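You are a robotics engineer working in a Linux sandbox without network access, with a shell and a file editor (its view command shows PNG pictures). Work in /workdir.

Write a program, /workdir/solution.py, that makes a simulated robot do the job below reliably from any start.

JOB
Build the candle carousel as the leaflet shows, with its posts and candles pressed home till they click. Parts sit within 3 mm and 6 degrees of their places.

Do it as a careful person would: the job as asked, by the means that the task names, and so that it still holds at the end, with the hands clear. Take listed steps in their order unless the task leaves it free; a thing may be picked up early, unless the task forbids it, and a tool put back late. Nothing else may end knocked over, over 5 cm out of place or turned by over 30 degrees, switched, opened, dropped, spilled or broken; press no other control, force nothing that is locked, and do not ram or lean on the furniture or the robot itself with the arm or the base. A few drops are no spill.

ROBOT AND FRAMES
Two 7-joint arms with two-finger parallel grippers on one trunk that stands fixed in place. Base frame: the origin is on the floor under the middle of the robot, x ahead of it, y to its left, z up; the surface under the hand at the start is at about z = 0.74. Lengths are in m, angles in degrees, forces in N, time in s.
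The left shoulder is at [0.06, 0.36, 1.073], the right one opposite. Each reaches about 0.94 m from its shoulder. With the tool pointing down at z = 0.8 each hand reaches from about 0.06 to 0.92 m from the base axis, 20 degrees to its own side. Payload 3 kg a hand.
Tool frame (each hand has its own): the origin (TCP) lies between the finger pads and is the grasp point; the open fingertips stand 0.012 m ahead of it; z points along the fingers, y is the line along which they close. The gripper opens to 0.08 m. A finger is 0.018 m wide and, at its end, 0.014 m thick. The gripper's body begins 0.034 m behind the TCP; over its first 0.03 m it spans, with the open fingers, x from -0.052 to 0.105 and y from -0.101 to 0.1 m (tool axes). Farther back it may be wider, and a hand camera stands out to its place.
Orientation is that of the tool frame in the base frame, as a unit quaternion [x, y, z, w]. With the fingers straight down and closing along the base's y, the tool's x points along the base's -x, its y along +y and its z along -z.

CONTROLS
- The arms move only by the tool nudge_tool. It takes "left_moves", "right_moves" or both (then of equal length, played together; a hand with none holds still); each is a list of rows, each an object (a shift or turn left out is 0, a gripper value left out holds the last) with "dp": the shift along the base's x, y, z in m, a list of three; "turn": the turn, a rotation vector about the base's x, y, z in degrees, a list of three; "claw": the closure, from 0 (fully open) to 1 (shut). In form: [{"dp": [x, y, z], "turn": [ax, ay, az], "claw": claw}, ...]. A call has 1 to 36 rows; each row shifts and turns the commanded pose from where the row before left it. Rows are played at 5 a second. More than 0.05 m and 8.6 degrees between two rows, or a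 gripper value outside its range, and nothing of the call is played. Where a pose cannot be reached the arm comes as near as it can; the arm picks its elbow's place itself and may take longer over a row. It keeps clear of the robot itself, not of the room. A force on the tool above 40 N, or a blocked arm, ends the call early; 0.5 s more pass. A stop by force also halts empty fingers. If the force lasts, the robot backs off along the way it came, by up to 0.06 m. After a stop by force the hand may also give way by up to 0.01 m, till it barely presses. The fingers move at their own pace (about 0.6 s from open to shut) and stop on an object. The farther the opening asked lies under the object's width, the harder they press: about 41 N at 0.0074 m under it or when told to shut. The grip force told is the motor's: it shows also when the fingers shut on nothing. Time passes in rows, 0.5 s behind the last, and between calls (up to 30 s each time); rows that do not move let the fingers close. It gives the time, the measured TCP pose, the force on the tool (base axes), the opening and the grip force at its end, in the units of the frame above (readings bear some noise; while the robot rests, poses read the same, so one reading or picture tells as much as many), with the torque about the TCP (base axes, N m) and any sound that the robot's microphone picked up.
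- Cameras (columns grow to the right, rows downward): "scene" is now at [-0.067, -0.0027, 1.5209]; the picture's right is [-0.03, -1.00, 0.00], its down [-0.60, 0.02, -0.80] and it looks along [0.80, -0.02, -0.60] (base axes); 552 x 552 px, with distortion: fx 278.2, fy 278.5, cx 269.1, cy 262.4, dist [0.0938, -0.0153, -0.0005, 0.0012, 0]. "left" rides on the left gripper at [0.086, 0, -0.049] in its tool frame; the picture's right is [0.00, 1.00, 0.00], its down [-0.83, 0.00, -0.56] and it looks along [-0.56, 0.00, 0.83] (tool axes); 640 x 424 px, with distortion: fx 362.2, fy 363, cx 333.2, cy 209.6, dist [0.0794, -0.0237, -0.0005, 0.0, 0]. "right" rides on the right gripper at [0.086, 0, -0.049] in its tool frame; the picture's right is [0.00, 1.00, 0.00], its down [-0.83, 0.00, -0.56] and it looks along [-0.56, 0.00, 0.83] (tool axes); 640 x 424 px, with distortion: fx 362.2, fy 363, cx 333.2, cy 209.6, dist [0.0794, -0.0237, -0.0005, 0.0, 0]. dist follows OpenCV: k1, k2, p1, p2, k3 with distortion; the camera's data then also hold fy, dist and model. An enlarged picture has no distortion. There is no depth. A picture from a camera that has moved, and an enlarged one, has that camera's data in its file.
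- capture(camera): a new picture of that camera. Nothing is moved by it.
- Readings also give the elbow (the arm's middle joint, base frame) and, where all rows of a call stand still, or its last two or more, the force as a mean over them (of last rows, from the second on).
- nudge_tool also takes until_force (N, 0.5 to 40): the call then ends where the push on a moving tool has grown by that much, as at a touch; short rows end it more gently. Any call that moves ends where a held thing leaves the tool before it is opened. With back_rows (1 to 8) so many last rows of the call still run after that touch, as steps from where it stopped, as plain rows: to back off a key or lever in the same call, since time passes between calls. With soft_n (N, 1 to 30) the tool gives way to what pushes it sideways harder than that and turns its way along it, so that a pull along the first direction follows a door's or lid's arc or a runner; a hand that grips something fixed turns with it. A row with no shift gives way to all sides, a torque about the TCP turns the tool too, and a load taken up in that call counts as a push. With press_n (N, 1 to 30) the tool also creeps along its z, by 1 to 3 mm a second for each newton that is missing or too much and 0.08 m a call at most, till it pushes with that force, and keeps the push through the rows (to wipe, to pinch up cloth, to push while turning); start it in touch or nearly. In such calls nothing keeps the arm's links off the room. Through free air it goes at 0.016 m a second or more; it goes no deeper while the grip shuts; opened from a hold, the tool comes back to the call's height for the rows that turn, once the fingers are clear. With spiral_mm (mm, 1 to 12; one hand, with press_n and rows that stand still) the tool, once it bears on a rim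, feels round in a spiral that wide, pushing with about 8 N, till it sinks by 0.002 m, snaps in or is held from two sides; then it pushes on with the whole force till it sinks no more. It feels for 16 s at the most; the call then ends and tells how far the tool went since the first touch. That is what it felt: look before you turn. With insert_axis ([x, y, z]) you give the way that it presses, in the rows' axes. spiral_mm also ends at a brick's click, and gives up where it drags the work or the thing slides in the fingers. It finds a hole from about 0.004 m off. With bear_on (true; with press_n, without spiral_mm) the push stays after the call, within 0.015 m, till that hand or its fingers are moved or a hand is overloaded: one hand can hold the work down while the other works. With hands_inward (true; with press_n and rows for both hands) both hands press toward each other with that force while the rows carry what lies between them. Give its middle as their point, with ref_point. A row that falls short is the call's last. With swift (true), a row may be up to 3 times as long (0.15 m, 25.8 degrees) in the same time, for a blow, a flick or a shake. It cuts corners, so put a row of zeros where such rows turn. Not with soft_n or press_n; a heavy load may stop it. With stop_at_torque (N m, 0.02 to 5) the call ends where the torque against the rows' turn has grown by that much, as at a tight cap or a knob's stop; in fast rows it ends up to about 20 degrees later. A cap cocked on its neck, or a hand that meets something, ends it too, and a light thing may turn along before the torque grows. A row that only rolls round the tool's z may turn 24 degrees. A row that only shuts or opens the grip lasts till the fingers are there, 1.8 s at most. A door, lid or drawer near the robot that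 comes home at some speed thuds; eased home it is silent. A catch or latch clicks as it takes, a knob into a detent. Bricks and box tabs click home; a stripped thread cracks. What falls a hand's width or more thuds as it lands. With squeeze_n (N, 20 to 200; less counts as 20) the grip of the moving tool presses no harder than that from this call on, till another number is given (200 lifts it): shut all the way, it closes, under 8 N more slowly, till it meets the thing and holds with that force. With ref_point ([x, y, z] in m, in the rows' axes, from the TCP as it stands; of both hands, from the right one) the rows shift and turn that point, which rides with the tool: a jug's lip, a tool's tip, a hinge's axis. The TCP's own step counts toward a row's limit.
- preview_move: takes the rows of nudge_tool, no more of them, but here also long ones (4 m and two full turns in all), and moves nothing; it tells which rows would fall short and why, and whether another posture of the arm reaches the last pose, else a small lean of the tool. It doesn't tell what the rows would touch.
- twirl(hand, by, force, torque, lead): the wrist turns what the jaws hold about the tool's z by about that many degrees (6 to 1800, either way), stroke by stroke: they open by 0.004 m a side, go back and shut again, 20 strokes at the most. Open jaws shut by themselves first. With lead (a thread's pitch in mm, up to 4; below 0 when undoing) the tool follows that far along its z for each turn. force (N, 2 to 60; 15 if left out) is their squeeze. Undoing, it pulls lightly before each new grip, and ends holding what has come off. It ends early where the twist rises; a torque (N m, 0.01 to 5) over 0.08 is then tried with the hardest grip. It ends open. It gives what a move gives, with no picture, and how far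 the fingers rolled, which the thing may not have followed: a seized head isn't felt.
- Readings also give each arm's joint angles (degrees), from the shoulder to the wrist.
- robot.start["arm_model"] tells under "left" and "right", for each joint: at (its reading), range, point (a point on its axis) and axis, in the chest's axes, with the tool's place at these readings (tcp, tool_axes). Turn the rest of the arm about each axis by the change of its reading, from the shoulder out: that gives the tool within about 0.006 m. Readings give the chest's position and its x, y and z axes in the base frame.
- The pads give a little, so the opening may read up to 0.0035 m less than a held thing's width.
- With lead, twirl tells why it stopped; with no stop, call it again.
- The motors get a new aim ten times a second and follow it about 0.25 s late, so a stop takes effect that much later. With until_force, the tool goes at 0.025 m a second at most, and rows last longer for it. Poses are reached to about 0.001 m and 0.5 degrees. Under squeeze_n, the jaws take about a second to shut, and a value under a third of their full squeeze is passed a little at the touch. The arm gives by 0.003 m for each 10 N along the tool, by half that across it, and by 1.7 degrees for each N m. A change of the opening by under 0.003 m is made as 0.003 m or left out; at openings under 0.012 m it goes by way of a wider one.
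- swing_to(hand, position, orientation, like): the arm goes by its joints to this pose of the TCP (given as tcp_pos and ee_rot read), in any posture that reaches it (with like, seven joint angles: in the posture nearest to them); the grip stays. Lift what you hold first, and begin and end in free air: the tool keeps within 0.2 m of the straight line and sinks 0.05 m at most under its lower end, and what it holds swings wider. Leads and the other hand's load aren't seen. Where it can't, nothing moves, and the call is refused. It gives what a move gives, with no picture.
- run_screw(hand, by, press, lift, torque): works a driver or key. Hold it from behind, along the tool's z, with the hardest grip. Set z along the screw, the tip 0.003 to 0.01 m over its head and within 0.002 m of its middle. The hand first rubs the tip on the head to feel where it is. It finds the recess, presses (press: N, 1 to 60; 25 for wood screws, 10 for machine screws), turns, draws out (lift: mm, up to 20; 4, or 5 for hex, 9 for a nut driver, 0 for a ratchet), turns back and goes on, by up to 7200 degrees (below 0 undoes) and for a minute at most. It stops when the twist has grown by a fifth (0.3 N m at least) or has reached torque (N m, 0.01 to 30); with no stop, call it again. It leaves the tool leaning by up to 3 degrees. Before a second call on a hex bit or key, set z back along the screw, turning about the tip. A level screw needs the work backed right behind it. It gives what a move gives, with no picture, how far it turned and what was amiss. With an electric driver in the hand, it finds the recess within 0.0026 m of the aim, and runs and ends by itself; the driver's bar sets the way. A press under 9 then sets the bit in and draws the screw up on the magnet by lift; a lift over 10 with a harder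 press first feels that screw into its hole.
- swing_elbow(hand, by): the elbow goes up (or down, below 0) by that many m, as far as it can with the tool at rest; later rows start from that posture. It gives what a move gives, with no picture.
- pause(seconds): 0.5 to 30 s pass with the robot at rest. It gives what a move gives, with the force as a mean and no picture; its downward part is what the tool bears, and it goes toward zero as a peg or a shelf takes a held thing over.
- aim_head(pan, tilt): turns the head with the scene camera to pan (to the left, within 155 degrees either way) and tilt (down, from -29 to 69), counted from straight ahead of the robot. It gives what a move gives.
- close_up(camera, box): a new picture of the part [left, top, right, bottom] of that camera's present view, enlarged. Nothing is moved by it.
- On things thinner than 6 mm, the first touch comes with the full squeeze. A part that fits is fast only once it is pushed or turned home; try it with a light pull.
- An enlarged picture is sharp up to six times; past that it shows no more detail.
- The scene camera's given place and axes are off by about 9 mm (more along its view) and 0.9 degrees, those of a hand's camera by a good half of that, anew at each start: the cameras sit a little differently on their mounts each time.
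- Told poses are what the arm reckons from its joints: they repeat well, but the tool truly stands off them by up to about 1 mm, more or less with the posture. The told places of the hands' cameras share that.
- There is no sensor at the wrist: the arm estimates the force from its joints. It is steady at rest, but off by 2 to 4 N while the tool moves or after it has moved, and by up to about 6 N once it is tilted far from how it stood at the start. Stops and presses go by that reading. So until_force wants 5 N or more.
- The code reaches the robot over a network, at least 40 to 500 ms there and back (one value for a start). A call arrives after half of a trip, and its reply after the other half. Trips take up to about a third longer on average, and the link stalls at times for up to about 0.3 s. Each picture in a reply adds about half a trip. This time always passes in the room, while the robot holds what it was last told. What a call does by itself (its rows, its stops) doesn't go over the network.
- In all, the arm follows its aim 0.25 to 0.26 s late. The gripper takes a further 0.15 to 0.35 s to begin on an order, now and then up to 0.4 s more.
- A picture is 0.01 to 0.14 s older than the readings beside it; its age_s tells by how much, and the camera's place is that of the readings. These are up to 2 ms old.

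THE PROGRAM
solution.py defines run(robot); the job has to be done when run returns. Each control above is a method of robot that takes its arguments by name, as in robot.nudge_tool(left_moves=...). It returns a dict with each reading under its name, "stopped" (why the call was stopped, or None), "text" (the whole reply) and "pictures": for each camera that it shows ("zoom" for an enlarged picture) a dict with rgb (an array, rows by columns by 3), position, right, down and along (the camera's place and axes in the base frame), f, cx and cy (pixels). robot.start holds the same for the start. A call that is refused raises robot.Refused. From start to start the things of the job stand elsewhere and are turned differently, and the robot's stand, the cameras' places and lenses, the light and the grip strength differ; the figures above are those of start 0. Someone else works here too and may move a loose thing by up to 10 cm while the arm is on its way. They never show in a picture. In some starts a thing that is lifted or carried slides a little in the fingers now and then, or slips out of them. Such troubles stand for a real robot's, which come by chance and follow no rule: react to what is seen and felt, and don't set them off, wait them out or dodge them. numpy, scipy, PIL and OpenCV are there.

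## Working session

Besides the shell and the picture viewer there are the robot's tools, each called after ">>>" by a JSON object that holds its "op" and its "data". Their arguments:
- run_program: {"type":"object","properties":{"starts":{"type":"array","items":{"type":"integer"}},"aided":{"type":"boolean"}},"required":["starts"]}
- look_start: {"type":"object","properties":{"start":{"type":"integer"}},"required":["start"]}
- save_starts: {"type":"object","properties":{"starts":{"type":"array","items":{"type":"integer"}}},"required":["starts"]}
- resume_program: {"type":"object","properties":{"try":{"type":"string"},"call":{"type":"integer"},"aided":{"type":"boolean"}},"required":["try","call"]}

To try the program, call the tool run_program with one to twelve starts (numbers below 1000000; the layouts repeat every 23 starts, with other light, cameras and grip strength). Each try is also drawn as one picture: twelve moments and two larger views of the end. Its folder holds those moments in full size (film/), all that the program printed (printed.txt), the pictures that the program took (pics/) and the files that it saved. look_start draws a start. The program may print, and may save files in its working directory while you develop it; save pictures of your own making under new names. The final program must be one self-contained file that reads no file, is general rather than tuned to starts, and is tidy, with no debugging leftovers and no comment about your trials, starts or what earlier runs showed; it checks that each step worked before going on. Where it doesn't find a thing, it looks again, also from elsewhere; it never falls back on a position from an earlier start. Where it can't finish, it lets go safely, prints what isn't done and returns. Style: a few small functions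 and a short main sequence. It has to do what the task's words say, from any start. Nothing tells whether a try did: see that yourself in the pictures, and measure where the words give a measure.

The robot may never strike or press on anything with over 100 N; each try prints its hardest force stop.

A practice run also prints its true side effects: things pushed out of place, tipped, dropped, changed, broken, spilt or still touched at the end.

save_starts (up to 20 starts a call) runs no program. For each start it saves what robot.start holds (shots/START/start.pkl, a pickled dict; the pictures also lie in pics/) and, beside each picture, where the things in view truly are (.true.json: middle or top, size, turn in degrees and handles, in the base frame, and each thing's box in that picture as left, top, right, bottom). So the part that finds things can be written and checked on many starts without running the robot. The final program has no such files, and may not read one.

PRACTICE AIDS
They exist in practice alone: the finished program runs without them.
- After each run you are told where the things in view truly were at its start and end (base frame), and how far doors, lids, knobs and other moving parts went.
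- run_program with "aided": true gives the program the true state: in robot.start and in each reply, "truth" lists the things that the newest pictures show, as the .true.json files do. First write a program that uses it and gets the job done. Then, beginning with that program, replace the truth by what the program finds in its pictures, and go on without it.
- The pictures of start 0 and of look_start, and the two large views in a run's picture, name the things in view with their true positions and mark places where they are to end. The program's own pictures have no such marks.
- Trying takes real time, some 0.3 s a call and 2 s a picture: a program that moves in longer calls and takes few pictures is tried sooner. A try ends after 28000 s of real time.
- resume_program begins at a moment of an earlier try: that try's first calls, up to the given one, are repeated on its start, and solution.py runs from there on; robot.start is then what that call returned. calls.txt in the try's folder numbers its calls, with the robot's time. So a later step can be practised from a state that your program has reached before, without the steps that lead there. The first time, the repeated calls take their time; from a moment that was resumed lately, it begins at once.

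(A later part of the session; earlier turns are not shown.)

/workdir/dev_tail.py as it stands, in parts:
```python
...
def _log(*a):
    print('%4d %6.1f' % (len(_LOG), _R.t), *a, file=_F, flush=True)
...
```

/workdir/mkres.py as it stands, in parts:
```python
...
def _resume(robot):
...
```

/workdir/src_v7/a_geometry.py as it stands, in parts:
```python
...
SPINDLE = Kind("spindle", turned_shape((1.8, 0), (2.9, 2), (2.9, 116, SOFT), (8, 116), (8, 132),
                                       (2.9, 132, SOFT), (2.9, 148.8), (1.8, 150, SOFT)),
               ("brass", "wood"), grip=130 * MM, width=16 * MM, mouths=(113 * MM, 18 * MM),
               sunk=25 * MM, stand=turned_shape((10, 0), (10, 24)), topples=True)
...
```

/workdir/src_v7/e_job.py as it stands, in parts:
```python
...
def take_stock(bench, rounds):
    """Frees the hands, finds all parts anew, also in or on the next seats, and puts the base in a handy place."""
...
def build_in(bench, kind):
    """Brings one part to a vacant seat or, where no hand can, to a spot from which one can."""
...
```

```bash
cd /workdir; sed -n 960,1454p solution.py
```

```text
            self.admit(guesses, views, 0.6)
            guesses += [part for kind in self.missing() for view in fresh
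                        for part in strays(view, views, kind, self.area, self.parts)]
            self.admit(guesses, views, enough)
            if done >= rounds and not self.missing():
                self.note_stands()
                return views
        raise Trouble(f"a {self.missing()[0].name} is nowhere to be seen")

    def note_stands(self):
        """Notes, once, the stands that stay behind on the mats, and the area round them where parts may end up."""
        if not self.stands:
            self.stands = [Body(part.kind.stand, part.pose) for part in self.parts if part.kind.stand]
            spots = np.array([stand.pose[:2, 3] for stand in self.stands])
            self.area = np.c_[spots.min(0) - 0.12, spots.max(0) + 0.12]

    def admit(self, guesses, views, enough):
        """Takes for the missing parts those guesses that the pictures bear out best."""
        sightings = [(fit_resting(views, part, self.parts, rise=5), part) for part in guesses
                     if part.kind in self.missing()]
        for mark, part in sorted(sightings, key=first, reverse=True):
            alone = all(norm(part.middle - other.middle) > (0.025 if other.kind is part.kind else 0.016)
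                        for other in self.parts)
            buried = norm((part.middle - self.base.middle)[:2]) < 0.1 and part.shape.lowest(part.pose) < TABLE + 0.015
            wanted = mark > enough and part.kind in self.missing()
            if wanted and alone and not buried and plausible(views, part, self.parts):
                self.parts.append(part)


# ---------------------------------------------------------------- choosing how to take and bring a part

HOVER = 0.06              # height of the last look before a grasp
WORK_X = 0.60             # where the base is in easy reach of both hands
FROM_ABOVE = grid(range(0, 360, 15), range(-20, 31, 10))    # grasps, as yaw and pitch in the part's frame
PLUMB = grid(range(0, 360, 15), [0])
ASLANT = grid([0], range(35, 56, 5))                        # of a fallen part, to set it upright
ACROSS = [*grid([0], (35, 50, 70, 90, 110)),                # of a fallen part, to carry it as it lies
          *grid([180], (-70, -90, -110, -130, -145))]


def gape(kind, skew=0):
    """How far the fingers open to take a part."""
    return kind.width + (12 + 0.45 * abs(skew)) * MM


def askew(grasp, skew):
    """A grasp of a fallen part, turned about the upright."""
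    return frame(grasp[:3, 3]) @ turned("x", skew) @ frame(rotation=grasp[:3, :3])


@dataclass(eq=False)
class Seat:
    on: Kind
    place: tuple          # in mm, on the part that carries it

    def pose(self, bench):
        return bench.all_of(self.on)[0].pose @ frame(np.multiply(self.place, MM)) @ turned("z", 45)


@dataclass
class Move:
    hand: Hand
    part: Part
    grasp: np.ndarray         # the tool's pose in the part's frame
    goal: np.ndarray = None   # the tool's pose where it lets go
    seat: Seat = None         # None: the part is only set down elsewhere
    skew: float = 0           # where room is short the fingers come askew, and turn the part as they shut

    @property
    def pick(self):
        return self.part.pose @ askew(self.grasp, self.skew)


def effort(hand, pose, shape, cloud):
    """What it costs to bring the open hand down to a pose: the arm's strain and the nearness of things."""
    strain = max(hand.strain(pose), hand.strain(raised(pose, 0.12)))
    if strain == np.inf or shape.lowest(pose) < TABLE - 3 * MM:
        return np.inf
    balls = hand.balls(pose)
    tall = cloud[cloud[:, 2] > balls[:, 2].min() - 0.1]
    gap = min(cdist(balls, tall).min(initial=1), balls[:, 2].min() - MAT) - FOREARM
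    near = cloud[(cloud[:, 2] > pose[2, 3] - 0.07) & (norm(cloud[:, :2] - pose[:2, 3], axis=1) < 0.22)]
    gap = min(gap, *(shape.distance(apply(inv(raised(pose, height)), near)) for height in (0, 0.03, 0.06, 0.09)))
    return strain + (max(0.018 - gap, 0) / 0.006) ** 2 if gap > MM else np.inf


def grasps(part, ways, height=None, lift=0):
    """The tool's poses in a part's frame; over a fallen part they are lifted clear of what it lies on."""
    shape = hand_shape(gape(part.kind))
    for yaw, pitch in ways:
        tool = part.pose @ frame((0, 0, height or part.kind.grip)) @ tool_attitude(yaw, pitch)
        rise = max(part.shape.lowest(part.pose) + 1.5 * MM - shape.lowest(tool), lift)
        if rise < 0.011:
            yield yaw, pitch, inv(part.pose) @ raised(tool, rise)


def seat_period(kind):
    """The turns by which a part may differ on its seat; 0: any."""
    return 90 if kind is CROSS else 0


def best_placing(bench, hand, part, seat, grasp):
    """The least effort to bring a part held by grasp to a seat, and the tool's pose there."""
    shape, cloud = hand_shape(gape(part.kind)), bench.cloud(but=part)
    poses = [seat.pose(bench) @ turned("z", yaw) @ grasp for yaw in range(0, 360, seat_period(part.kind) or 15)]
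    return min(((effort(hand, pose, shape, cloud), pose) for pose in poses), key=first)


def blocked(bench, part, seat):
    """Whether another loose part lies where this one would sit."""
    there = apply(seat.pose(bench), part.shape.cloud[::3])
    return any(cdist(there, apply(other.pose, other.shape.cloud[::3])).min() < 3 * MM
               for other in bench.loose(FIR, SNOWMAN, part.kind) if other is not part)


def choose(bench, kind, seats):
    """The best move of a part of this kind to a seat, if there is one; the hardest seat comes first."""
    shape, picks, plans = hand_shape(gape(kind)), {}, []
    for part in bench.loose(kind):
        cloud, ways = bench.cloud(but=part), grasps(part, ASLANT if part.fallen else FROM_ABOVE)
        for hand, (yaw, pitch, grasp) in itertools.product(bench.hands, ways):
            cost, key = effort(hand, part.pose @ grasp, shape, cloud), (hand, pitch, yaw % (seat_period(kind) or 15))
            if cost < picks.get(key, [np.inf])[0]:
                picks[key] = cost, hand, part, grasp
    for seat in seats:
        least, move = np.inf, None
        for cost, hand, part, grasp in sorted(picks.values(), key=first):
            if cost < least and not blocked(bench, part, seat):
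                further, goal = best_placing(bench, hand, part, seat, grasp)
                if cost + further < least:
                    least, move = cost + further, Move(hand, part, grasp, goal, seat)
        if move:
            plans.append((least if move.part.fallen else -least, move))
    return min(plans, key=first)[1] if plans else None


def ways_to_lift(bench, part):
    """The moves that lift a part as it rests, with their efforts."""
    if part.fallen:
        ways = [(10 * abs(share - 0.4) + 400 * lift, grasp)
                for share, lift in grid(np.arange(0.1, 0.95, 0.1), (0, 7 * MM))
                for *_, grasp in grasps(part, ACROSS, share * part.shape.height, lift)]
    else:
        ways = [(0, grasp) for *_, grasp in grasps(part, PLUMB)]
    cloud = bench.cloud(but=part)
    for skew in (0, 20, -20, 40, -40) if part.fallen else [0]:
        shape = hand_shape(gape(part.kind, skew))
        for hand, (cost, grasp) in itertools.product(bench.hands, ways):
            move = Move(hand, part, grasp, skew=skew)
            yield cost + abs(skew) / 4 + effort(hand, move.pick, shape, cloud), move


def choose_detour(bench, part, seats):
    """For a part that cannot go straight to a seat: the best move to a free spot from which it can."""
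    shape, cloud = hand_shape(gape(part.kind)), bench.cloud(but=part)
    laid = Part(part.kind, part.shape.lying() if part.fallen else np.eye(4))
    now = sorted(ways_to_lift(bench, part), key=first)[:5]
    later = sorted([(min(best_placing(bench, hand, part, seat, grasp)[0] for seat in seats), hand, grasp)
                    for hand in bench.hands for *_, grasp in grasps(laid, ASLANT if part.fallen else PLUMB[:2])],
                   key=first)[:5]
    least, best = np.inf, None
    for pose in bench.free_places(laid, cloud):
        onward = min(cost + effort(hand, pose @ grasp, shape, cloud) for cost, hand, grasp in later)
        onward += 5 * apart(pose, part.pose)
        for cost, move in now:
            if cost + onward < least:
                further = effort(move.hand, pose @ move.grasp, shape, cloud)
                if cost + onward + further < least:
                    least, best = cost + onward + further, replace(move, goal=pose @ move.grasp)
    return best


def rehearse(bench, move):
    """Whether the arm can make a whole move, by the robot's preview."""
    hand, pick = move.hand, move.pick
    bench.make_way(hand)
    if hand.twisted:
        hand.park()
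    shown = [hand.showing] if move.seat and move.part.fallen else []
    return hand.can_follow([raised(pick, 0.12), pick, raised(pick, 0.12), *shown, raised(move.goal, 0.12), move.goal])


def plan_move(bench, kind, seats):
    """The best next move that stands its rehearsal; failing that, the best of all."""
    mishaps, moves = [hand.mishaps for hand in bench.hands], []
    for _ in range(8):
        detours = filter(None, (choose_detour(bench, part, seats) for part in bench.loose(kind)))
        move = choose(bench, kind, seats) or next(detours, None)
        if not move:
            break
        if rehearse(bench, move):
            moves.insert(0, move)
            break
        moves.append(move)
        move.hand.mishaps = move.hand.mishaps + [move.pick, move.goal]
    bench.hands[0].mishaps, bench.hands[1].mishaps = mishaps
    if not moves:
        raise Trouble(f"no hand can bring a {kind.name} to its seat")
    return moves[0]


# ---------------------------------------------------------------- handling

def fetch(bench, move):
    """Takes hold of a part, after making sure that it is still there."""
    hand, part = move.hand, move.part
    hand.set_opening(gape(part.kind, move.skew))
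    bench.travel(hand, raised(move.pick, HOVER))
    hand.go(raised(move.pick, HOVER), until_force=8)
    view = hand.look()
    if fit_resting([view], part, bench.parts, doubt=8 * MM) < SEEN:
        raise Trouble(f"the {part.kind.name} is not where it was")
    if part.kind is CANDLE and part.fallen and lies_reversed(view, part):
        part.pose = unrolled(part.pose @ frame((0, 0, 67 * MM)) @ turned("y", 180))
        raise Trouble("the candle lies the other way round")
    hand.go(raised(move.pick, HOVER - 0.01))
    hand.move(move.pick, until_force=8)
    if apart(hand.pose, move.pick) > 7 * MM:
        raise Trouble(f"the fingers met something on their way to the {part.kind.name}")
    hand.set_opening(0)
    part.pose = move.pick @ inv(move.grasp)
    part.pass_to(hand)
    part.taken_from, part.gripped = part.pose, part.local
    if not hand.holds(part):
        raise Trouble(f"the fingers missed the {part.kind.name}")


def fit_held(bench, views, part, swings, freedom):
    """Measures how a part sits in the fingers, where it may have slid or swung; tells whether it is seen there."""
    hand, believed = part.carrier, part.local
    if not hand.holds(part):
        raise Trouble(f"the {part.kind.name} slipped out")
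    pivot = hand.pose @ nearest_twin(frame(rotation=part.gripped[:3, :3]), np.eye(4), 0)
    spins = (0, 4, -4, 8, -8) if part.kind.fold else [0]
    starts = [hand.pose @ turned("y", swing) @ part.gripped @ frame((0, 0, -slide * MM)) @ turned("z", turn)
              for swing, slide, turn in grid(swings, (0, 2, 4, 6, 8, 10, 13, 16, 20, -3), spins)]
    seen = best_fit(views, [part], bench.parts, starts, lambda: pivot, freedom) > 0.33
    if not seen:
        part.local = believed
    return seen


def measure_held(bench, hand, part):
    """Measures a held part and the work in one picture; tells whether the part is seen."""
    view = hand.look()
    seen = fit_held(bench, [view], part, [0], (0.5, 0.6, 2, 1, 0.5, 3))
    bench.locate_work(view)
    return seen


def inspect(bench, hand, part):
    """Shows a held part to the other hand's camera too, which sees how it leans in the fingers."""
    other = bench.other(hand)
    bench.travel(hand, hand.showing)
    hand.go(hand.showing)
    other.go(frame(part.middle) @ tool_attitude(-90 * other.side, 35) @ frame((0.08, 0, -0.2)))
    views = [hand.look(), other.look()]
    views[1].hand = Body(hand_shape(hand.opening), hand.pose)
    if not fit_held(bench, views, part, (0, 6, -6, 12, -12, 20, -20), (2, 0.6, 2, 1, 5, 3)):
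        raise Trouble(f"the {part.kind.name} is not seen in the fingers")
    part.gripped = part.local


def seated(bench, part, seat):
    """The pose on its seat that is nearest to the part's present one."""
    return nearest_twin(seat.pose(bench), part.pose, seat_period(part.kind))


def align(bench, hand, part, seat, height):
    """Brings a held part onto its seat's axis, as the camera sees both, and tells whether it is there."""
    for _ in range(4):
        if not hand.move(raised(seated(bench, part, seat), height) @ inv(part.local), until_force=8):
            return False
        measure_held(bench, hand, part)
        error = inv(seated(bench, part, seat)) @ part.pose
        if norm(error[:2, 3]) < 0.6 * MM and lean(error) < 0.8 or norm(error[:2, 3]) > 0.01:
            break
    return norm(error[:2, 3]) < 2 * MM and lean(error) < 3


def insert(bench, hand, part, seat, feel):
    """Lowers a held part onto its seat, if need be feeling for the hole; tells whether it went all the way."""
    stops = [mouth + 8 * MM for mouth in part.kind.mouths] + [0]
    for above, below in zip(stops, stops[1:]):
        if not align(bench, hand, part, seat, above):
            return False
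        target = raised(seated(bench, part, seat), below)
        hand.move(raised(target, above - below - 2 * MM) @ inv(part.local))
        hand.lower(raised(target, -2 * MM) @ inv(part.local))
        if feel and hand.holds(part) and part.pose[2, 3] > target[2, 3] + 3 * MM:
            hand.play([{}] * 5, press_n=10, spiral_mm=4, insert_axis=[0, 0, -1])
        if not hand.holds(part) or part.pose[2, 3] > target[2, 3] + 3 * MM:
            return False
    return True


def press_home(hand):
    """Pushes ever harder till the part clicks, then takes the push back."""
    pushed = 0
    while not hand.clicked and pushed < 0.03:
        pushed += 3 * MM
        if not hand.play([{"dp": [0, 0, -3 * MM]}]):
            return
    hand.play([{"dp": [0, 0, pushed]}])


def put(bench, hand, part, seat):
    """Brings a held part to its seat and home; where its lean in the fingers is in doubt, it is inspected first."""
    doubtful, inspected, hand.clicked = lean(part.taken_from) > 15, False, False
    for attempt in range(4):
        if doubtful and not inspected:
            inspect(bench, hand, part)
            inspected = True
        cost, pose = best_placing(bench, hand, part, seat, inv(part.local))
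        if cost == np.inf:
            break
        expected = seat.pose(bench)
        bench.travel(hand, raised(pose, part.kind.mouths[0] + 0.02))
        seen = measure_held(bench, hand, part) or inspected
        down = seen and apart(seat.pose(bench), expected) < 0.01 and insert(bench, hand, part, seat, feel=attempt > 0)
        if down and part.kind.clicks:
            press_home(hand)
        if hand.clicked if part.kind.clicks else down:
            return
        doubtful = attempt > 0 or not seen
    raise Trouble(f"the {part.kind.name} does not go onto its seat")


def release(hand, part):
    hand.set_opening(gape(part.kind))
    part.pass_to(None)
    hand.go(raised(hand.pose, HOVER))


def set_down(bench, hand, part, pose):
    """Lowers a held part at a pose till it touches, and lets go of it."""
    bench.travel(hand, raised(pose, 0.01) @ inv(part.local))
    hand.lower(raised(pose, -8 * MM) @ inv(part.local))
    release(hand, part)


def confirm(bench, hand, part, seat):
    """Makes sure that a part which gives no click has stayed on its seat."""
    view = hand.look()
    with suppress(Trouble):
        bench.locate_work(view)
    part.pose = seated(bench, part, seat)
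    mark, target = fit_resting([view], part, bench.parts), seated(bench, part, seat)
    if mark < SEEN or apart(part.pose, target) > 3 * MM or lean(part.pose, target) > 5:
        raise Trouble(f"the {part.kind.name} did not stay on its seat")


def free_hands(bench):
    """Puts back what the hands hold, opens them, and untwists the arms."""
    for hand in bench.hands:
        part = next((part for part in bench.parts if part.carrier is hand), None)
        if part and (part.kind is BASE or not hand.holds(part)):
            part.pose = part.pose if part.kind is BASE else part.taken_from
            release(hand, part)
        if hand.twisted:
            hand.park()
        if part and hand.holds(part):
            set_down(bench, hand, part, part.taken_from)


def slide_base(bench, hand, grasp, shift):
    """Draws the base along by a candle cup, easing some of its weight off the table."""
    fetch(bench, Move(hand, bench.base, grasp))
    hand.move(raised(hand.pose, 2 * MM))
    goal = frame((*shift, 0)) @ hand.pose
    for _ in range(4):
        if hand.move(goal, stride=0.008, until_force=15) or not hand.holds(bench.base):
            break
    hand.move(raised(hand.pose, -2 * MM))
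    release(hand, bench.base)
    bench.locate_work(hand.look())


def crowding(bench, shift):
    """How deep loose parts reach into the room that the base needs at the end of a shift, or halfway there."""
    stations, depths = bench.base.pose[:2, 3] + [shift, shift / 2], [0]
    for part in bench.loose(*KIT[1:]):
        points = apply(part.pose, part.shape.cloud[::3])
        gaps = cdist(stations, points[points[:, 2] < TABLE + 0.016, :2]).min(1, initial=1) + (0, 0.012)
        depths.append((0.137 if part.fallen else 0.12) - gaps.min())
    return max(depths)


def arrange_base(bench, views):
    """Slides the base over bare table till its far side is in reach and no loose part lies against it."""
    base, ring = bench.base, np.c_[around(0.125, 36), np.full(36, TABLE)]
    beyond = base.pose[0, 3] - WORK_X

    def drawback(shift):
        points = ring + (*base.pose[:2, 3] + shift, 0)
        bare = [view.lookup(view.masks["grey"], view.pixels(points[view.shows(points, bench.parts)])) for view in views]
        return (30 * (1 - np.concatenate(bare).mean()) + 300 * crowding(bench, shift)
                + 25 * abs(beyond + shift[0]) + 10 * abs(shift[1]))

    if beyond < 0.03 and crowding(bench, np.zeros(2)) < 0.014:
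        return
    shift = min(grid(np.arange(-beyond, 0.045, 0.01), np.arange(-0.04, 0.041, 0.005)), key=drawback)
    cup = min(around(86 * MM, 4), key=lambda at: apply(base.pose, (*at, 0))[0])
    shape, cloud, slide = hand_shape(gape(BASE)), bench.cloud(but=base), frame((*shift, 0))
    ways = [(hand, frame((*cup, 0)) @ grasp) for hand in bench.hands for *_, grasp in grasps(base, PLUMB)]
    costs = [sum(effort(hand, move @ base.pose @ grasp, shape, cloud) for move in (np.eye(4), slide))
             for hand, grasp in ways]
    if drawback(shift) < drawback(np.zeros(2)) - 0.6 and norm(shift) > 0.015 and min(costs) < np.inf:
        slide_base(bench, *ways[np.argmin(costs)], shift)


# ---------------------------------------------------------------- the job

PEGS = [Seat(TURNTABLE, (x, y, 6)) for x, y in around(31, 3)]
LEAFLET = {               # the kinds of parts in their order, and the seats that they may take
    TURNTABLE: [Seat(BASE, (0, 0, 24))],
    FIR: PEGS,
    SNOWMAN: PEGS,
    POST: [Seat(BASE, (x, y, 20)) for x, y in around(66, 4, 45)],
    CROSS: [Seat(BASE, (0, 0, 125))],
    SPINDLE: [Seat(BASE, (0, 0, 36))],
    CANDLE: [Seat(BASE, (x, y, 23)) for x, y in around(86, 4)],
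    WHEEL: [Seat(BASE, (0, 0, 168))]}


def undone(bench):
    return [kind for kind in LEAFLET if bench.unbuilt(kind)]


def too_far(bench):
    """Whether the base should come nearer; that matters most when the posts are about to go in."""
    posts_next = undone(bench)[0] is POST and not bench.built(POST)
    return bench.base.pose[0, 3] > WORK_X + (0.03 if posts_next else 0.09)


def take_stock(bench, rounds):
    """Frees the hands, finds all parts anew, also in or on the next seats, and puts the base in a handy place."""
    free_hands(bench)
    kind = undone(bench)[0]
    hints = [Part(kind, raised(seat.pose(bench), height) @ way) for seat in bench.vacant(LEAFLET[kind])
             for height in (0, *kind.mouths) for way in attitudes(kind, False)]
    arrange_base(bench, bench.survey(hints, rounds))


def build_in(bench, kind):
    """Brings one part to a vacant seat or, where no hand can, to a spot from which one can."""
    move = plan_move(bench, kind, bench.vacant(LEAFLET[kind]))
    hand, part, seat = move.hand, move.part, move.seat
    fetch(bench, move)
    if seat is None:
        set_down(bench, hand, part, move.goal @ inv(move.grasp))
        bench.survey()
        return
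    put(bench, hand, part, seat)
    release(hand, part)
    if not kind.clicks:
        confirm(bench, hand, part, seat)
    part.pose, part.seat = seated(bench, part, seat), seat
    part.pass_to(bench.all_of(seat.on)[0])
    for hand in bench.hands:
        hand.mishaps = []


def build(bench):
    """Builds in part after part; after a mishap it looks the table over, ever more closely, and tries again."""
    setbacks = 0
    for _ in range(60):
        try:
            if setbacks or bench.missing() or too_far(bench):
                take_stock(bench, rounds=1 + max(setbacks - 1, 0) % 3)
            build_in(bench, undone(bench)[0])
            setbacks = 0
        except Trouble as trouble:
            print(f"Setback: {trouble}.")
            setbacks += 1
            for hand in bench.hands:
                hand.mishaps.append(hand.pose)
        if setbacks > 12 or not undone(bench):
            return


def run(robot):
    bench = Bench(robot)
    try:
        bench.find_base()
        build(bench)
    except (Trouble, robot.Refused) as trouble:
        print(f"Stopped: {trouble}.")
    with suppress(Trouble, robot.Refused):
        free_hands(bench)
    for hand in bench.hands:
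        with suppress(Trouble, robot.Refused):
            hand.park()
    left_over = ", ".join(f"{bench.unbuilt(kind)} x {kind.name}" for kind in undone(bench))
    print(f"Not in place: {left_over}." if left_over else "The carousel is built.")
```

```bash
cd /workdir; cat mk.sh; ls; ls src src_v7; ls -ld --time-style=full-iso runs/041_start15 runs/042_start35 runs/042_start45 runs/040_start12
```

```text
#!/bin/bash
cd /workdir; cat src/*.py > solution.py
[ "$1" = dev ] && cat dev_tail.py >> solution.py
[ -n "$2" ] && echo "_DROP.update($2)" >> solution.py
python -m py_compile solution.py && rm -rf __pycache__ && wc -l solution.py
MR.npy
cal1.py
cal2.py
cal3.py
cal4.py
cal5.py
cal6.py
cal7.py
col.py
dev_seat.py
dev_tail.py
devfit.py
devlib.py
dv.py
ed.py
ev.py
lg.sh
mk.sh
mkres.py
mont.py
p5.npy
p_cal.npy
pics
rp.py
runs
shots
solution.py
solution_clean_v5.py
solution_clean_v6.py
solution_clean_v7.py
src
src_v1
src_v2
src_v3
src_v4
src_v5
src_v6
src_v7
start0
t_cal0.py
t_cal1.py
t_cal2.py
t_det.py
t_fill.py
t_first.py
t_flip.py
t_grey.py
t_held.py
t_ik.py
t_mount.py
t_pl.py
t_plan.py
t_search.py
t_slant.py
t_state.py
t_surv.py
vis.py
src:
a_geometry.py
b_vision.py
c_hand.py
d_bench.py
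e_job.py

src_v7:
a_geometry.py
b_vision.py
c_hand.py
d_bench.py
e_job.py
drwxr-xr-x 2 agent agent 4096 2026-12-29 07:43:43.384528147 +0000 runs/040_start12
drwxr-xr-x 2 agent agent 4096 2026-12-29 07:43:53.548527691 +0000 runs/041_start15
drwxr-xr-x 4 agent agent 4096 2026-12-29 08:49:28.132350993 +0000 runs/042_start35
drwxr-xr-x 4 agent agent 4096 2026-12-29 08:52:07.408343840 +0000 runs/042_start45
```

```bash
cd /workdir; cat dev_tail.py; echo ------; cat mkres.py; echo ------; cat rp.py; echo -----; cat lg.sh; echo ----; cat ed.py; echo ---; cat ev.py | head -60
```

```text
# ================= development only
import pickle as _pk, time as _tm, traceback as _tb, sys as _sys
np.set_printoptions(precision=1, suppress=True, linewidth=220)
_F = None; _LOG = []; _R = None; _VIEWS = []
def _log(*a):
    print('%4d %6.1f' % (len(_LOG), _R.t), *a, file=_F, flush=True)
def _p(T):
    return '%s lean %.1f spin %.0f' % (T[:3, 3] * 1e3, lean(T), spin(T))
class _Proxy:
    def __init__(s, r): s.r = r; s.start = r.start; s.Refused = r.Refused; s.t = 0; s.truth = {}
    def __getattr__(s, n):
        def call(**k):
            out = getattr(s.r, n)(**k)
            s.t = out.get('t', s.t)
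            keep = dict(out); keep['pictures'] = {c: dict(v, rgb=cv2.imencode('.png', v['rgb'])[1]) for c, v in out.get('pictures', {}).items()}
            _LOG.append((n, k, keep))
            if out.get('truth'): s.truth = out['truth']
            if out.get('stopped') or 'heard' in out['text']:
                h = 'left' if 'left_moves' in k else 'right'
                _log('   ->', (out.get('stopped') or '')[:110], [x for x in out['text'].split('\n') if 'heard' in x], out.get(h + '_tcp_pos'), out.get(h + '_contact_force'), out.get(h + '_gripper_width'))
            return out
        return call
def _vs(part):
    ts = [t for t in _R.truth if part.kind.name in t['name']]
    if not ts: return ''
    d = min((part.middle - t['centre'] for t in ts), key=norm)
    return 'vs truth %s' % (d * 1e3)
def _wrap(owner, name, after=None, before=None):
    f = owner[name] if isinstance(owner, dict) else getattr(owner, name)
    def g(*a, **k):
        if before: before(*a, **k)
        t0 = _tm.process_time()
        try: r = f(*a, **k)
        except Trouble as e:
            _log('TROUBLE in', name, e); raise
        if after: after(r, _tm.process_time() - t0, *a, **k)
        return r
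    if isinstance(owner, dict): owner[name] = g
    else: setattr(owner, name, g)
_G = globals(); _B = []
def _alook(v, dt, hand):
    _VIEWS.append(dict(call=len(_LOG), hand=hand.name, cam=v.pose, tool=hand.pose, opening=hand.opening, white=hand.white,
        parts=[(p.kind.name, p.pose, None if p.carrier is None else 'hand' if isinstance(p.carrier, Hand) else p.carrier.kind.name) for p in _B[0].parts]))
    _VIEWS[-1]['stands'] = [([k.name for k in KIT if k.stand is s.shape][0], s.pose) for s in _B[0].stands]
    _R.lastview = v
_wrap(Bench, '__init__', lambda r, dt, b, robot: _B.append(b))
_wrap(Hand, 'look', _alook)
_wrap(Hand, 'calibrate', lambda r, dt, h, b: _log('calibrated', h.name, h.mount[:3, 3] * 1e3, Rotation.from_matrix(h.mount[:3, :3]).as_rotvec(degrees=True) * 10, _p(b.pose), _vs(b)))
def _asurvey(views, dt, b, hints=(), rounds=1):
    _log('survey %d views %.0fs' % (len(views), dt))
    for p in b.parts: _log('    ', p.kind.name, _p(p.pose), '%.2f' % agreement(views, [p], b.parts), 'seated' if p.carrier else _vs(p))
_wrap(Bench, 'survey', _asurvey)
_wrap(Bench, 'check_figures', lambda r, dt, b, vs: b.built(TURNTABLE) and _log('   figures', len(b.built(FIR, SNOWMAN)), _p(b.built(TURNTABLE)[0].local), ['%.2f' % agreement(vs, [f], b.parts) for f in b.built(FIR, SNOWMAN)]))
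_wrap(Bench, 'locate_work', lambda r, dt, b, view: _log('   work', _p(b.base.pose), '%.2f' % agreement([view], [b.base], b.parts), _vs(b.base), *['tt %s %.2f' % (_p(t.local), agreement([view], [t], b.parts)) for t in b.all_of(TURNTABLE) if t.carrier is b.base and not b.all_of(POST)[0].carrier]))
_wrap(_G, 'rehearse', lambda r, dt, b, m: _log('CHOOSE' if m.seat else 'DETOUR', r, m.hand.name, m.part.kind.name, _p(m.part.pose), '| tool', _p(m.pick), '| to', _p(m.goal), '' if r else _LOG[-1][2]['text'][:150]))
_wrap(_G, 'plan_move')
_wrap(_G, 'inspect', lambda r, dt, b, h, p: _log('   inspected', _p(p.local), '%.2f' % agreement([_R.lastview], [p], b.parts), _vs(p), '%.1fs' % dt))
_wrap(_G, 'fetch', lambda r, dt, b, m: _log('  fetched', _p(m.part.pose), _vs(m.part), 'w %.1f' % (m.hand.opening * 1e3), 'local', _p(m.part.local), 'skew', m.skew))
_wrap(_G, 'measure_held', lambda r, dt, b, h, p: _log('   held', _p(p.local), '%.2f' % agreement([_R.lastview], [p], b.parts), 'w %.1f' % (h.opening * 1e3), _vs(p), '%.1fs' % dt))
_wrap(_G, 'align', lambda r, dt, b, h, p, s, z: _log('  aligned', r, _p(inv(seated(b, p, s)) @ p.pose), '| tool', _p(h.pose)))
_wrap(_G, 'insert', lambda r, dt, b, h, p, s, feel: _log('  inserted', r, _p(inv(seated(b, p, s)) @ p.pose)))
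_wrap(_G, 'press_home', lambda r, dt, h: _log('  pressed', h.clicked))
_fr = fit_resting; _last = {}
def fit_resting(views, part, scene, **k):
    before = part.pose; m = _fr(views, part, scene, **k)
    if part in scene and len(views) == 1: _log('   rest', part.kind.name, 'moved', (part.pose - before)[:3, 3] * 1e3, 'lean %.1f' % lean(part.pose), '%.2f' % m, _vs(part))
    return m
_wrap(_G, 'confirm'); _wrap(_G, 'build_in', lambda r, dt, b, k: _log('DONE', k.name, 'left:', b.unbuilt(k)))
_wrap(_G, 'put'); _wrap(_G, 'arrange_base', lambda r, dt, b, v: _log('base at', _p(b.base.pose)))
_DROP = {}
_put = put
def put(bench, hand, part, seat):
    if _DROP.get(part.kind.name, 0) > 0 and not hasattr(part, 'dropped') and bench.unbuilt(part.kind) <= _DROP[part.kind.name]:
        _DROP[part.kind.name] -= 1; part.dropped = True
        rng = np.random.default_rng(int(abs(_R.start['left_tcp_pos'][0] * 1e4 + len(_LOG))))
        goal = raised(best_placing(bench, hand, part, seat, inv(part.local))[1], part.kind.mouths[0] + 0.02)
        back = unit((hand.pose - goal)[:3, 3] * (1, 1, 0)) * rng.uniform(0, 0.04)
        bench.travel(hand, frame(back) @ goal)
        _log('DROPPING', part.kind.name, _p(part.pose))
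        hand.set_opening(0.05); hand.play([{}] * 5); hand.set_opening(0)
        raise Trouble('dropped on purpose')
    return _put(bench, hand, part, seat)
_run = run
def run(robot):
    global _F, _R
    _F = open('log.txt', 'w'); _R = _Proxy(robot)
    try: _run(_R)
    except Exception:
        _tb.print_exc(file=_F); _F.flush(); raise
    finally:
        _log('END cpu %.0f' % _tm.process_time())
        _pk.dump(dict(start={k: v for k, v in robot.start.items()}, log=_LOG, views=_VIEWS), open('log.pkl', 'wb'))
------
"""mkres.py run call [extra.py]: dev build that goes on from the state logged at the last look at or before call"""
import sys,os
from rp import *
R=Run(sys.argv[1]);call=int(sys.argv[2])
hands={}
for c,v in R.views.items():
    if c>call: break
    pic=R.log[c-1][2]['pictures']; pic=pic.get(v['hand'])
    last=v
    if pic is None: continue
    axes=Rotation.from_matrix(np.c_[pic["right"],pic["down"],pic["along"]]).as_matrix()
    hands[v['hand']]=((inv(frame(apply(v['tool'],CAMERA),axes))@v['cam']).tolist(),np.array(v['white']).tolist())
parts=[(n,T.tolist(),car if car!='hand' else last['hand']) for n,T,car in last['parts']]
stands=[(n,T.tolist()) for n,T in last.get('stands') or [(n,T) for v in R.views.values() if len(v['parts'])==16 for n,T,_ in v['parts'] if KN[n].stand][:9]]
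os.system('./mk.sh dev')
open('solution.py','a').write(f'''

_HANDS={hands!r}
_PARTS={parts!r}
_STANDS={stands!r}
def _resume(robot):
    r=robot.pause(seconds=0.5)
    robot.start=dict(r,pictures={{n:dict(rgb=np.zeros((9,9,3),np.uint8)) for n in ('left','right')}})
    bench,steps=Bench(robot),list(LEAFLET.items())
    for h in bench.hands: h.posture=[5,-10,5,135,0,57,10]; h.mount,h.white=np.array(_HANDS[h.name][0]),np.array(_HANDS[h.name][1])
    bench.parts=[Part([k for k in KIT if k.name==n][0],np.array(T)) for n,T,_ in _PARTS]
    for p,(n,T,car) in zip(bench.parts,_PARTS):
        if car in ('left','right'): p.pass_to([h for h in bench.hands if h.name==car][0]); p.taken_from,p.gripped=p.pose,p.local
        elif car: p.pass_to([q for q in bench.parts if q.kind.name==car][0])
    bench.stands=[Body([k for k in KIT if k.name==n][0].stand,np.array(T)) for n,T in _STANDS]
    spots=np.array([q.pose[:2,3] for q in bench.stands]); bench.area=np.c_[spots.min(0)-.12,spots.max(0)+.12]
    for kind,seats in steps:
        for s in seats:
            for p in bench.all_of(kind):
                if norm((p.pose-s.pose(bench))[:3,3])<0.006 and isinstance(p.carrier,Part):
                    p.seat=s; p.pass_to(bench.all_of(s.on)[0])
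    return bench,steps
def _run(robot):
    bench,steps=_resume(robot)
    if _STOCK: take_stock(bench,1)
    build(bench)
    print('undone',[k.name for k in undone(bench)])
_STOCK=True
''')
if len(sys.argv)>3: open('solution.py','a').write(open(sys.argv[3]).read())
------
import pickle,sys,glob,time
exec(''.join(open(f).read() for f in sorted(glob.glob('/workdir/src/*.py'))))
np.set_printoptions(precision=1,suppress=True,linewidth=200)
KN={k.name:k for k in KIT}
def P(T): return '%s lean %.1f spin %.0f'%(T[:3,3]*1e3,lean(T),spin(T))
class Run:
    def __init__(s,name):
        s.dir=glob.glob(f'/workdir/runs/{name}*')[0];d=pickle.load(open(s.dir+'/log.pkl','rb'));s.log=d['log'];s.views={v['call']:v for v in d['views']};s.start=d['start']
    def view(s,call):
        v=s.views[call];c=dict(s.log[call-1][2]['pictures'][v['hand']]);c['rgb']=cv2.imdecode(c['rgb'],1)
        V=View(c,v['cam'],v['white'],Body(Shape(boxes=fingers(v['opening'])),v['tool']));V.rgb=c['rgb'];V.truth=s.log[call-1][2].get('truth',[]);V.call=call
        parts=[Part(KN[n],T) for n,T,_ in v['parts']]
        for p,(n,T,car) in zip(parts,v['parts']):
            if car=='hand': p.pass_to(V.hand)
            elif car: p.pass_to([q for q in parts if q.kind.name==car][0])
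        return V,parts
def draw(V,parts,show=None,z=1,box=None,lines=True):
    im=cv2.resize(V.rgb,None,fx=z,fy=z,interpolation=cv2.INTER_CUBIC)[...,::-1].copy()
    for p in (parts if show is None else show) if lines else []:
        for u in V.outline(p,parts)[1]: cv2.circle(im,tuple(np.round((u+.5)*z-.5).astype(int).tolist()),0 if z<3 else 1,(0,255,0),-1)
    if box is not None: im=im[max(0,int(box[1]*z)):int(box[3]*z),max(0,int(box[0]*z)):int(box[2]*z)]
    im=im[::-1,::-1].copy();cv2.putText(im,str(V.call),(4,16),0,.5,(0,255,255),1);return im
def tile(ims,cols,out='/tmp/m.png'):
    H=max(i.shape[0] for i in ims);W=max(i.shape[1] for i in ims);M=np.zeros(((len(ims)+cols-1)//cols*H,cols*W,3),np.uint8)
    for k,i in enumerate(ims): M[k//cols*H:k//cols*H+i.shape[0],k%cols*W:k%cols*W+i.shape[1]]=i
    cv2.imwrite(out,M)
def vs(V,part):
    ts=[t for t in V.truth if part.kind.name in t['name']]
    return min((part.middle-t['centre'] for t in ts),key=norm)*1e3 if ts else np.full(3,np.nan)
def zoomview(R,call,k):
    V,parts=R.view(call);c=dict(R.log[call-1+k][2]['pictures']['zoom']);c['rgb']=cv2.imdecode(c['rgb'],1)
    Z=View(c,V.pose,R.views[call]['white'],V.hand);Z.rgb=c['rgb'];Z.truth=V.truth;Z.call=call+k;return Z,parts,V
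if __name__=='__main__':
    R=Run(sys.argv[1]);tile([draw(*R.view(int(c.rstrip('n'))),lines=not c.endswith('n')) for c in sys.argv[2:]],2)
-----
#!/bin/bash
# lg.sh run from to : log lines without survey listings and work lines
awk -v a=$2 -v b=$3 '$1>=a && $1<=b' /workdir/runs/$1/log.txt | grep -v -E "^ *[0-9]+ +[0-9.]+      |${4:-   work}" | sed -e 's/the force on the tool changed by as much as was asked; the commanded pose now li/touch/' -e 's/stopped in row/row/' -e 's/  */ /g' | cut -c1-180
----
def sub(path, old, new, n=1):
    s=open(path).read()
    assert s.count(old)>=1, (path, old)
    open(path,'w').write(s.replace(old,new) if n==0 else s.replace(old,new,n))
def between(path, a, b, new):
    s=open(path).read(); i=s.index(a); j=s.index(b,i) if b else len(s)
    open(path,'w').write(s[:i]+new+s[j:])
A,B,C,D,E=['/workdir/src/%s.py'%n for n in ('a_geometry','b_vision','c_hand','d_bench','e_job')]
---
"""ev.py run...: true slides, drops and moves, merged with the troubles in the log"""
from rp import *
from scipy.optimize import linear_sum_assignment
import re
def events(name):
    R=Run(name);items=[];ev=[]
    for call,(n,k,o) in enumerate(R.log,1):
        if not o.get('truth') or 'left_tcp_pos' not in o: continue
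        tools={h:frame(o[h+'_tcp_pos'],Rotation.from_quat(o[h+'_ee_rot']).as_matrix()) for h in ('left','right')}
        for nm in {t['name'] for t in o['truth']}:
            ts=[t for t in o['truth'] if t['name']==nm];old=[i for i in items if i['name']==nm]
            pred=[apply(tools[i['in']],i['loc']) if i['in'] else i['c'] for i in old]
            a,b=linear_sum_assignment(cdist(pred,[t['centre'] for t in ts])) if old else ([],[])
            for j in range(len(ts)):
                if j not in b: items.append(dict(name=nm,c=np.array(ts[j]['centre']),tilt=0,**{'in':None}))
            for i,j in zip(a,b):
                it,t=old[i],ts[j];c=np.array(t['centre']);tilt=t.get('tilt',0)
                h=[h for h in tools if o[h+'_grasp_force']>10 and o[h+'_gripper_width']>0.004 and norm(apply(inv(tools[h]),c)[:2])<(0.1 if 'base' in nm and norm(apply(inv(tools[h]),c)[2]-0.019)<0.005 else 0.025 if 'fir' in nm or 'snow' in nm or 'turnt' in nm or 'cross' in nm or 'wheel' in nm else 0.04) and abs(apply(inv(tools[h]),c)[1])<(0.1 if 'base' in nm else 0.008) and abs(apply(inv(tools[h]),c)[2]-0.02)<(0.05 if 'spind' in nm else 0.03)]
                h=h[0] if h else None
                if h:
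                    loc=apply(inv(tools[h]),c)
                    if it['in']!=h: it['loc']=loc;it['tilt']=tilt
                    elif norm(loc-it['loc'])>0.0022 or abs(tilt-it['tilt'])>2:
                        ev.append((call,'** SLID %s %s tilt %s->%s z %.0f w %.1f'%(nm,(loc-it['loc'])*1e3,it['tilt'],tilt,c[2]*1e3,o[h+'_gripper_width']*1e3)));it['loc']=loc;it['tilt']=tilt
                    it['c']=c
                elif it['in']:
                    d=c-apply(tools[it['in']],it['loc'])
                    if norm(d)>0.004: ev.append((call,'** FELL %s %s now %s tilt %s'%(nm,d*1e3,c*1e3,tilt)))
                    it['c']=c;it['tilt']=tilt
                elif (norm(c-it['c'])>0.003 or abs(tilt-it['tilt'])>2):
                    ev.append((call,'** MOVED %s %s now %s tilt %s'%(nm,(c-it['c'])*1e3,c*1e3,tilt)));it['c']=c;it['tilt']=tilt
                it['in']=h
    for l in open(R.dir+'/log.txt'):
        if re.search('TROUBLE|(CHOOSE|DETOUR) False|DETOUR|(inserted|pressed|aligned) False|limit|heard: (?!snap)|END',l): ev.append((int(l.split()[0]),re.sub(r'\[[^|]*lean[^|]*\|','',' '.join(l.split()[2:]))[:230]))
    last=None
    for c,e in sorted(ev,key=first):
        if 'TROUBLE' in e and last and last[0]==c and 'TROUBLE' in last[1]: continue
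        if re.search(r'(SLID|FELL) carousel (turntable|base).*(z 7[578]|7[78]\d\.\] tilt)|SLID brass spindle.*tilt [34]->[01]|MOVED .* \[ *-?[0-4]\. +-?[0-4]\. +-?[0-4]\.\] .*tilt [0-7]$|heard: thud',e): continue
        print(c,re.sub(' +',' ',e));last=c,e
for n in sys.argv[1:]: print('==',n);events(n)
```

```bash
cd /workdir; grep -n capture runs/042_start41/calls.txt | sed -n '48,100p' | tr '\n' ';'; echo; sed -n '346,372p' runs/042_start41/calls.txt | tr '\n' ';'; echo; cat runs/042_start41/pics/397_left.json | head -c 900; ls runs/042_start41/film; nproc
```

```text
280:280 502.8 s capture;283:283 509.1 s capture;299:299 526.5 s capture;306:306 537.4 s capture;309:309 542.5 s capture;325:325 563.6 s capture;332:332 573.8 s capture;335:335 577.6 s capture;341:341 584.7 s capture;347:347 591.9 s capture;357:357 604.8 s capture;361:361 608.8 s capture;369:369 620.2 s capture;373:373 624.1 s capture;381:381 666.3 s capture;385:385 671.1 s capture;393:393 684.9 s capture;397:397 689.7 s capture;405:405 731.4 s capture;409:409 735.4 s capture;417:417 748.0 s capture;421:421 752.0 s capture;429:429 769.1 s capture;433:433 773.9 s capture;441:441 786.3 s capture;445:445 791.1 s capture;453:453 825.1 s capture;457:457 829.1 s capture;465:465 841.8 s capture;469:469 845.8 s capture;477:477 887.5 s capture;481:481 893.8 s capture;489:489 906.2 s capture;493:493 911.0 s capture;502:502 955.5 s capture;506:506 960.6 s capture;515:515 974.7 s capture;519:519 979.8 s capture;529:529 1025.1 s capture;534:534 1032.8 s capture;538:538 1036.8 s capture;546:546 1048.3 s capture;550:550 1052.2 s capture;558:558 1095.6 s capture;562:562 1101.9 s capture;570:570 1115.7 s capture;574:574 1120.4 s capture;580:580 1158.3 s capture;597:597 1202.4 s capture;601:601 1206.4 s capture;609:609 1218.9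 s capture;613:613 1222.8 s capture;623:623 1265.1 s capture;
346 591.8 s nudge_tool;347 591.9 s capture;348 592.9 s nudge_tool;349 595.4 s nudge_tool;350 596.9 s nudge_tool;351 598.3 s nudge_tool;352 599.7 s nudge_tool;353 600.7 s nudge_tool;354 602.9 s nudge_tool;355 603.7 s nudge_tool;356 604.7 s nudge_tool;357 604.8 s capture;358 606.9 s nudge_tool;359 607.7 s nudge_tool;360 608.7 s nudge_tool;361 608.8 s capture;362 609.6 s nudge_tool;363 612.8 s nudge_tool;364 613.7 s swing_to;365 614.5 s nudge_tool;366 618.3 s nudge_tool;367 619.1 s nudge_tool;368 620.1 s nudge_tool;369 620.2 s capture;370 622.3 s nudge_tool;371 623.1 s nudge_tool;372 624.1 s nudge_tool;
{"position": [0.4137, 0.1143, 1.0978], "right": [-0.0006, 1.0, 0.0011], "down": [0.8265, -0.0002, 0.5629], "along": [0.5629, 0.0013, -0.8265], "f": 362.2, "cx": 333.2, "cy": 209.6, "fy": 363.0, "dist": [0.0794, -0.0237, -0.0005, 0.0, 0], "model": "radial", "age_s": 0.045}00_0s.png
01_61s.png
02_104s.png
03_152s.png
04_253s.png
05_349s.png
06_486s.png
07_690s.png
08_1011s.png
09_1212s.png
10_1418s.png
11_1598s.png
2
```

```bash
cd /workdir; diff -r src src_v7 && ./mk.sh dev
```

```text
1548 solution.py
```

>>> {"op": "run_program", "data": {"starts": [41], "aided": true}}

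```text
start 41: the program ran to its end; ended at 1005 s after 574 calls; force stops 0; side effects: none; picture: runs/043_start41/film.png
truly, at the start (base frame, m): carousel base middle [0.688, -0.026, 0.758], turned -91.0 degrees; carousel turntable middle [0.676, 0.155, 0.761], turned -90.0 degrees; wooden snowman middle [0.752, 0.178, 0.773], turned -97.0 degrees; wooden fir middle [0.576, 0.275, 0.773], turned -90.0 degrees; wooden fir middle [0.576, 0.213, 0.773], turned -90.0 degrees; top cross middle [0.689, 0.331, 0.758], turned 54.0 degrees; brass spindle middle [0.588, 0.139, 0.821], turned -90.0 degrees; vane wheel middle [0.683, -0.328, 0.769], turned -96.0 degrees; turned post middle [0.826, 0.327, 0.804], turned -90.0 degrees; turned post middle [0.826, 0.267, 0.804], turned -90.0 degrees; turned post middle [0.826, 0.207, 0.804], turned -90.0 degrees; turned post middle [0.826, 0.147, 0.804], turned -90.0 degrees; slim candle middle [0.555, -0.204, 0.781], turned -93.0 degrees; slim candle middle [0.552, -0.264, 0.781], turned -93.0 degrees; slim candle middle [0.55, -0.324, 0.781], turned -93.0 degrees; slim candle middle [0.547, -0.384, 0.781], turned -93.0 degrees
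truly, at the end (base frame, m): carousel base middle [0.611, -0.026, 0.758], turned -90.0 degrees; carousel turntable middle [0.611, -0.026, 0.779], turned -34.0 degrees; wooden snowman middle [0.594, -0.051, 0.797], turned 138.0 degrees; wooden fir middle [0.642, -0.028, 0.797], turned -50.0 degrees; wooden fir middle [0.598, 0.002, 0.797], turned -80.0 degrees; top cross middle [0.611, -0.026, 0.877], turned 0.0 degrees; vane wheel middle [0.61, -0.025, 0.931], turned -75.0 degrees; turned post middle [0.564, -0.072, 0.819], turned -150.0 degrees; turned post middle [0.658, -0.073, 0.819], turned -90.0 degrees; turned post middle [0.565, 0.021, 0.819], turned -166.0 degrees; turned post middle [0.658, 0.02, 0.819], turned 163.0 degrees; slim candle middle [0.612, 0.06, 0.798], turned -124.0 degrees; slim candle middle [0.611, -0.112, 0.798], turned -124.0 degrees; slim candle middle [0.525, -0.026, 0.798], turned 146.0 degrees; slim candle middle [0.697, -0.027, 0.798], turned -33.0 degrees
Setback: the right hand was stopped on its way.
The carousel is built.
```

```bash
cd /workdir; grep -n -E "spindle|TROUBLE" runs/043_start41/log.txt | cut -c1-200 | tail -20; python ev.py 043_start41
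```

```text
10:  87  161.4      spindle [584.8 137.2 745.3] lean 2.7 spin 0 0.87 vs truth [-0.4  0.1 -0.8]
145: 346  589.8 CHOOSE True left spindle [584.8 137.2 745.3] lean 2.7 spin 0 | tool [589.7 140.6 875.2] lean 177.3 spin -60 | to [610.9 -26.2 905.9] lean 179.9 spin -75 
146: 351  598.0    rest spindle moved [ 0.1 -0.5  0.3] lean 3.2 0.92 vs truth [-0.2 -0.4 -0.5]
170: 390  647.1    rest spindle moved [-0.4  0.3 -0.3] lean 0.2 0.95 vs truth [-0.7 -0.8 -0.4]
171: 390  647.1 DONE spindle left: 0
176: 404  688.5 TROUBLE in put the right hand was stopped on its way
177: 404  688.5 TROUBLE in build_in the right hand was stopped on its way
186: 431  728.1      spindle [610.6 -26.3 775.7] lean 0.2 spin -15 0.65 seated
== 043_start41
202 ** SLID wooden snowman [ 0.8 -0. 0.5] tilt 0->7 z 946 w 22.8
210 ** FELL wooden snowman [1.3 3.2 2.2] now [595. -52. 797.] tilt 0
404 ** FELL slim candle [ -0.2 -1.3 -104.1] now [ 547. -385. 781.] tilt 1
404 TROUBLE in put the right hand was stopped on its way
574 END cpu 314
```

```bash
cd /workdir; cat > /tmp/extra.py <<'E'
def _run(robot):
    bench,steps=_resume(robot)
    r = robot.capture(camera='left')
    for t in r.get('truth', []):
        if 'spindle' in t['name']: _log('TRUTH', t)
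    take_stock(bench,1)
    for t in _R.truth:
        if 'spindle' in t['name']: _log('TRUTH', t)
    build_in(bench, SPINDLE)
E
python mkres.py 043_start41 350 /tmp/extra.py
```

```text
1548 solution.py
```

>>> {"op": "resume_program", "data": {"try": "042_start41", "call": 353, "aided": true}}

```text
start 41: the program crashed; ended at 691 s after 46 calls; force stops 0; side effects: none; picture: runs/044_start41/film.png
truly, at the start (base frame, m): carousel base middle [0.688, -0.026, 0.758], turned -91.0 degrees; carousel turntable middle [0.676, 0.155, 0.761], turned -90.0 degrees; wooden snowman middle [0.752, 0.178, 0.773], turned -97.0 degrees; wooden fir middle [0.576, 0.275, 0.773], turned -90.0 degrees; wooden fir middle [0.576, 0.213, 0.773], turned -90.0 degrees; top cross middle [0.689, 0.331, 0.758], turned 54.0 degrees; brass spindle middle [0.588, 0.139, 0.821], turned -90.0 degrees; vane wheel middle [0.683, -0.328, 0.769], turned -96.0 degrees; turned post middle [0.826, 0.327, 0.804], turned -90.0 degrees; turned post middle [0.826, 0.267, 0.804], turned -90.0 degrees; turned post middle [0.826, 0.207, 0.804], turned -90.0 degrees; turned post middle [0.826, 0.147, 0.804], turned -90.0 degrees; slim candle middle [0.555, -0.204, 0.781], turned -93.0 degrees; slim candle middle [0.552, -0.264, 0.781], turned -93.0 degrees; slim candle middle [0.55, -0.324, 0.781], turned -93.0 degrees; slim candle middle [0.547, -0.384, 0.781], turned -93.0 degrees
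truly, at the end (base frame, m): carousel base middle [0.61, -0.028, 0.758], turned -90.0 degrees; carousel turntable middle [0.61, -0.027, 0.779], turned -32.0 degrees; wooden snowman middle [0.594, -0.054, 0.797], turned 143.0 degrees; wooden fir middle [0.641, -0.028, 0.797], turned -45.0 degrees; wooden fir middle [0.596, 0.0, 0.797], turned -75.0 degrees; top cross middle [0.61, -0.028, 0.877], turned -1.0 degrees; brass spindle middle [0.569, 0.122, 0.829], turned -94.0 degrees; vane wheel middle [0.683, -0.328, 0.769], turned -96.0 degrees; turned post middle [0.563, 0.019, 0.819], turned 165.0 degrees; turned post middle [0.563, -0.074, 0.819], turned -165.0 degrees; turned post middle [0.656, -0.075, 0.819], turned -75.0 degrees; turned post middle [0.657, 0.019, 0.819], turned 163.0 degrees; slim candle middle [0.555, -0.204, 0.781], turned -93.0 degrees; slim candle middle [0.552, -0.264, 0.781], turned -93.0 degrees; slim candle middle [0.55, -0.324, 0.781], turned -93.0 degrees; slim candle middle [0.547, -0.384, 0.781], turned -93.0 degrees
Traceback (most recent call last):
  File "solution.py", line 1543, in run
    try: _run(_R)
         ~~~~^^^^
  File "solution.py", line 1585, in _run
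    build_in(bench, SPINDLE)
    ~~~~~~~~^^^^^^^^^^^^^^^^
  File "solution.py", line 1489, in g
    try: r = f(*a, **k)
             ~^^^^^^^^^
  File "solution.py", line 1406, in build_in
    move = plan_move(bench, kind, bench.vacant(LEAFLET[kind]))
  File "solution.py", line 1489, in g
    try: r = f(*a, **k)
             ~^^^^^^^^^
  File "solution.py", line 1157, in plan_move
    raise Trouble(f"no hand can bring a {kind.name} to its seat")
<run_path>.Trouble: no hand can bring a spindle to its seat
```

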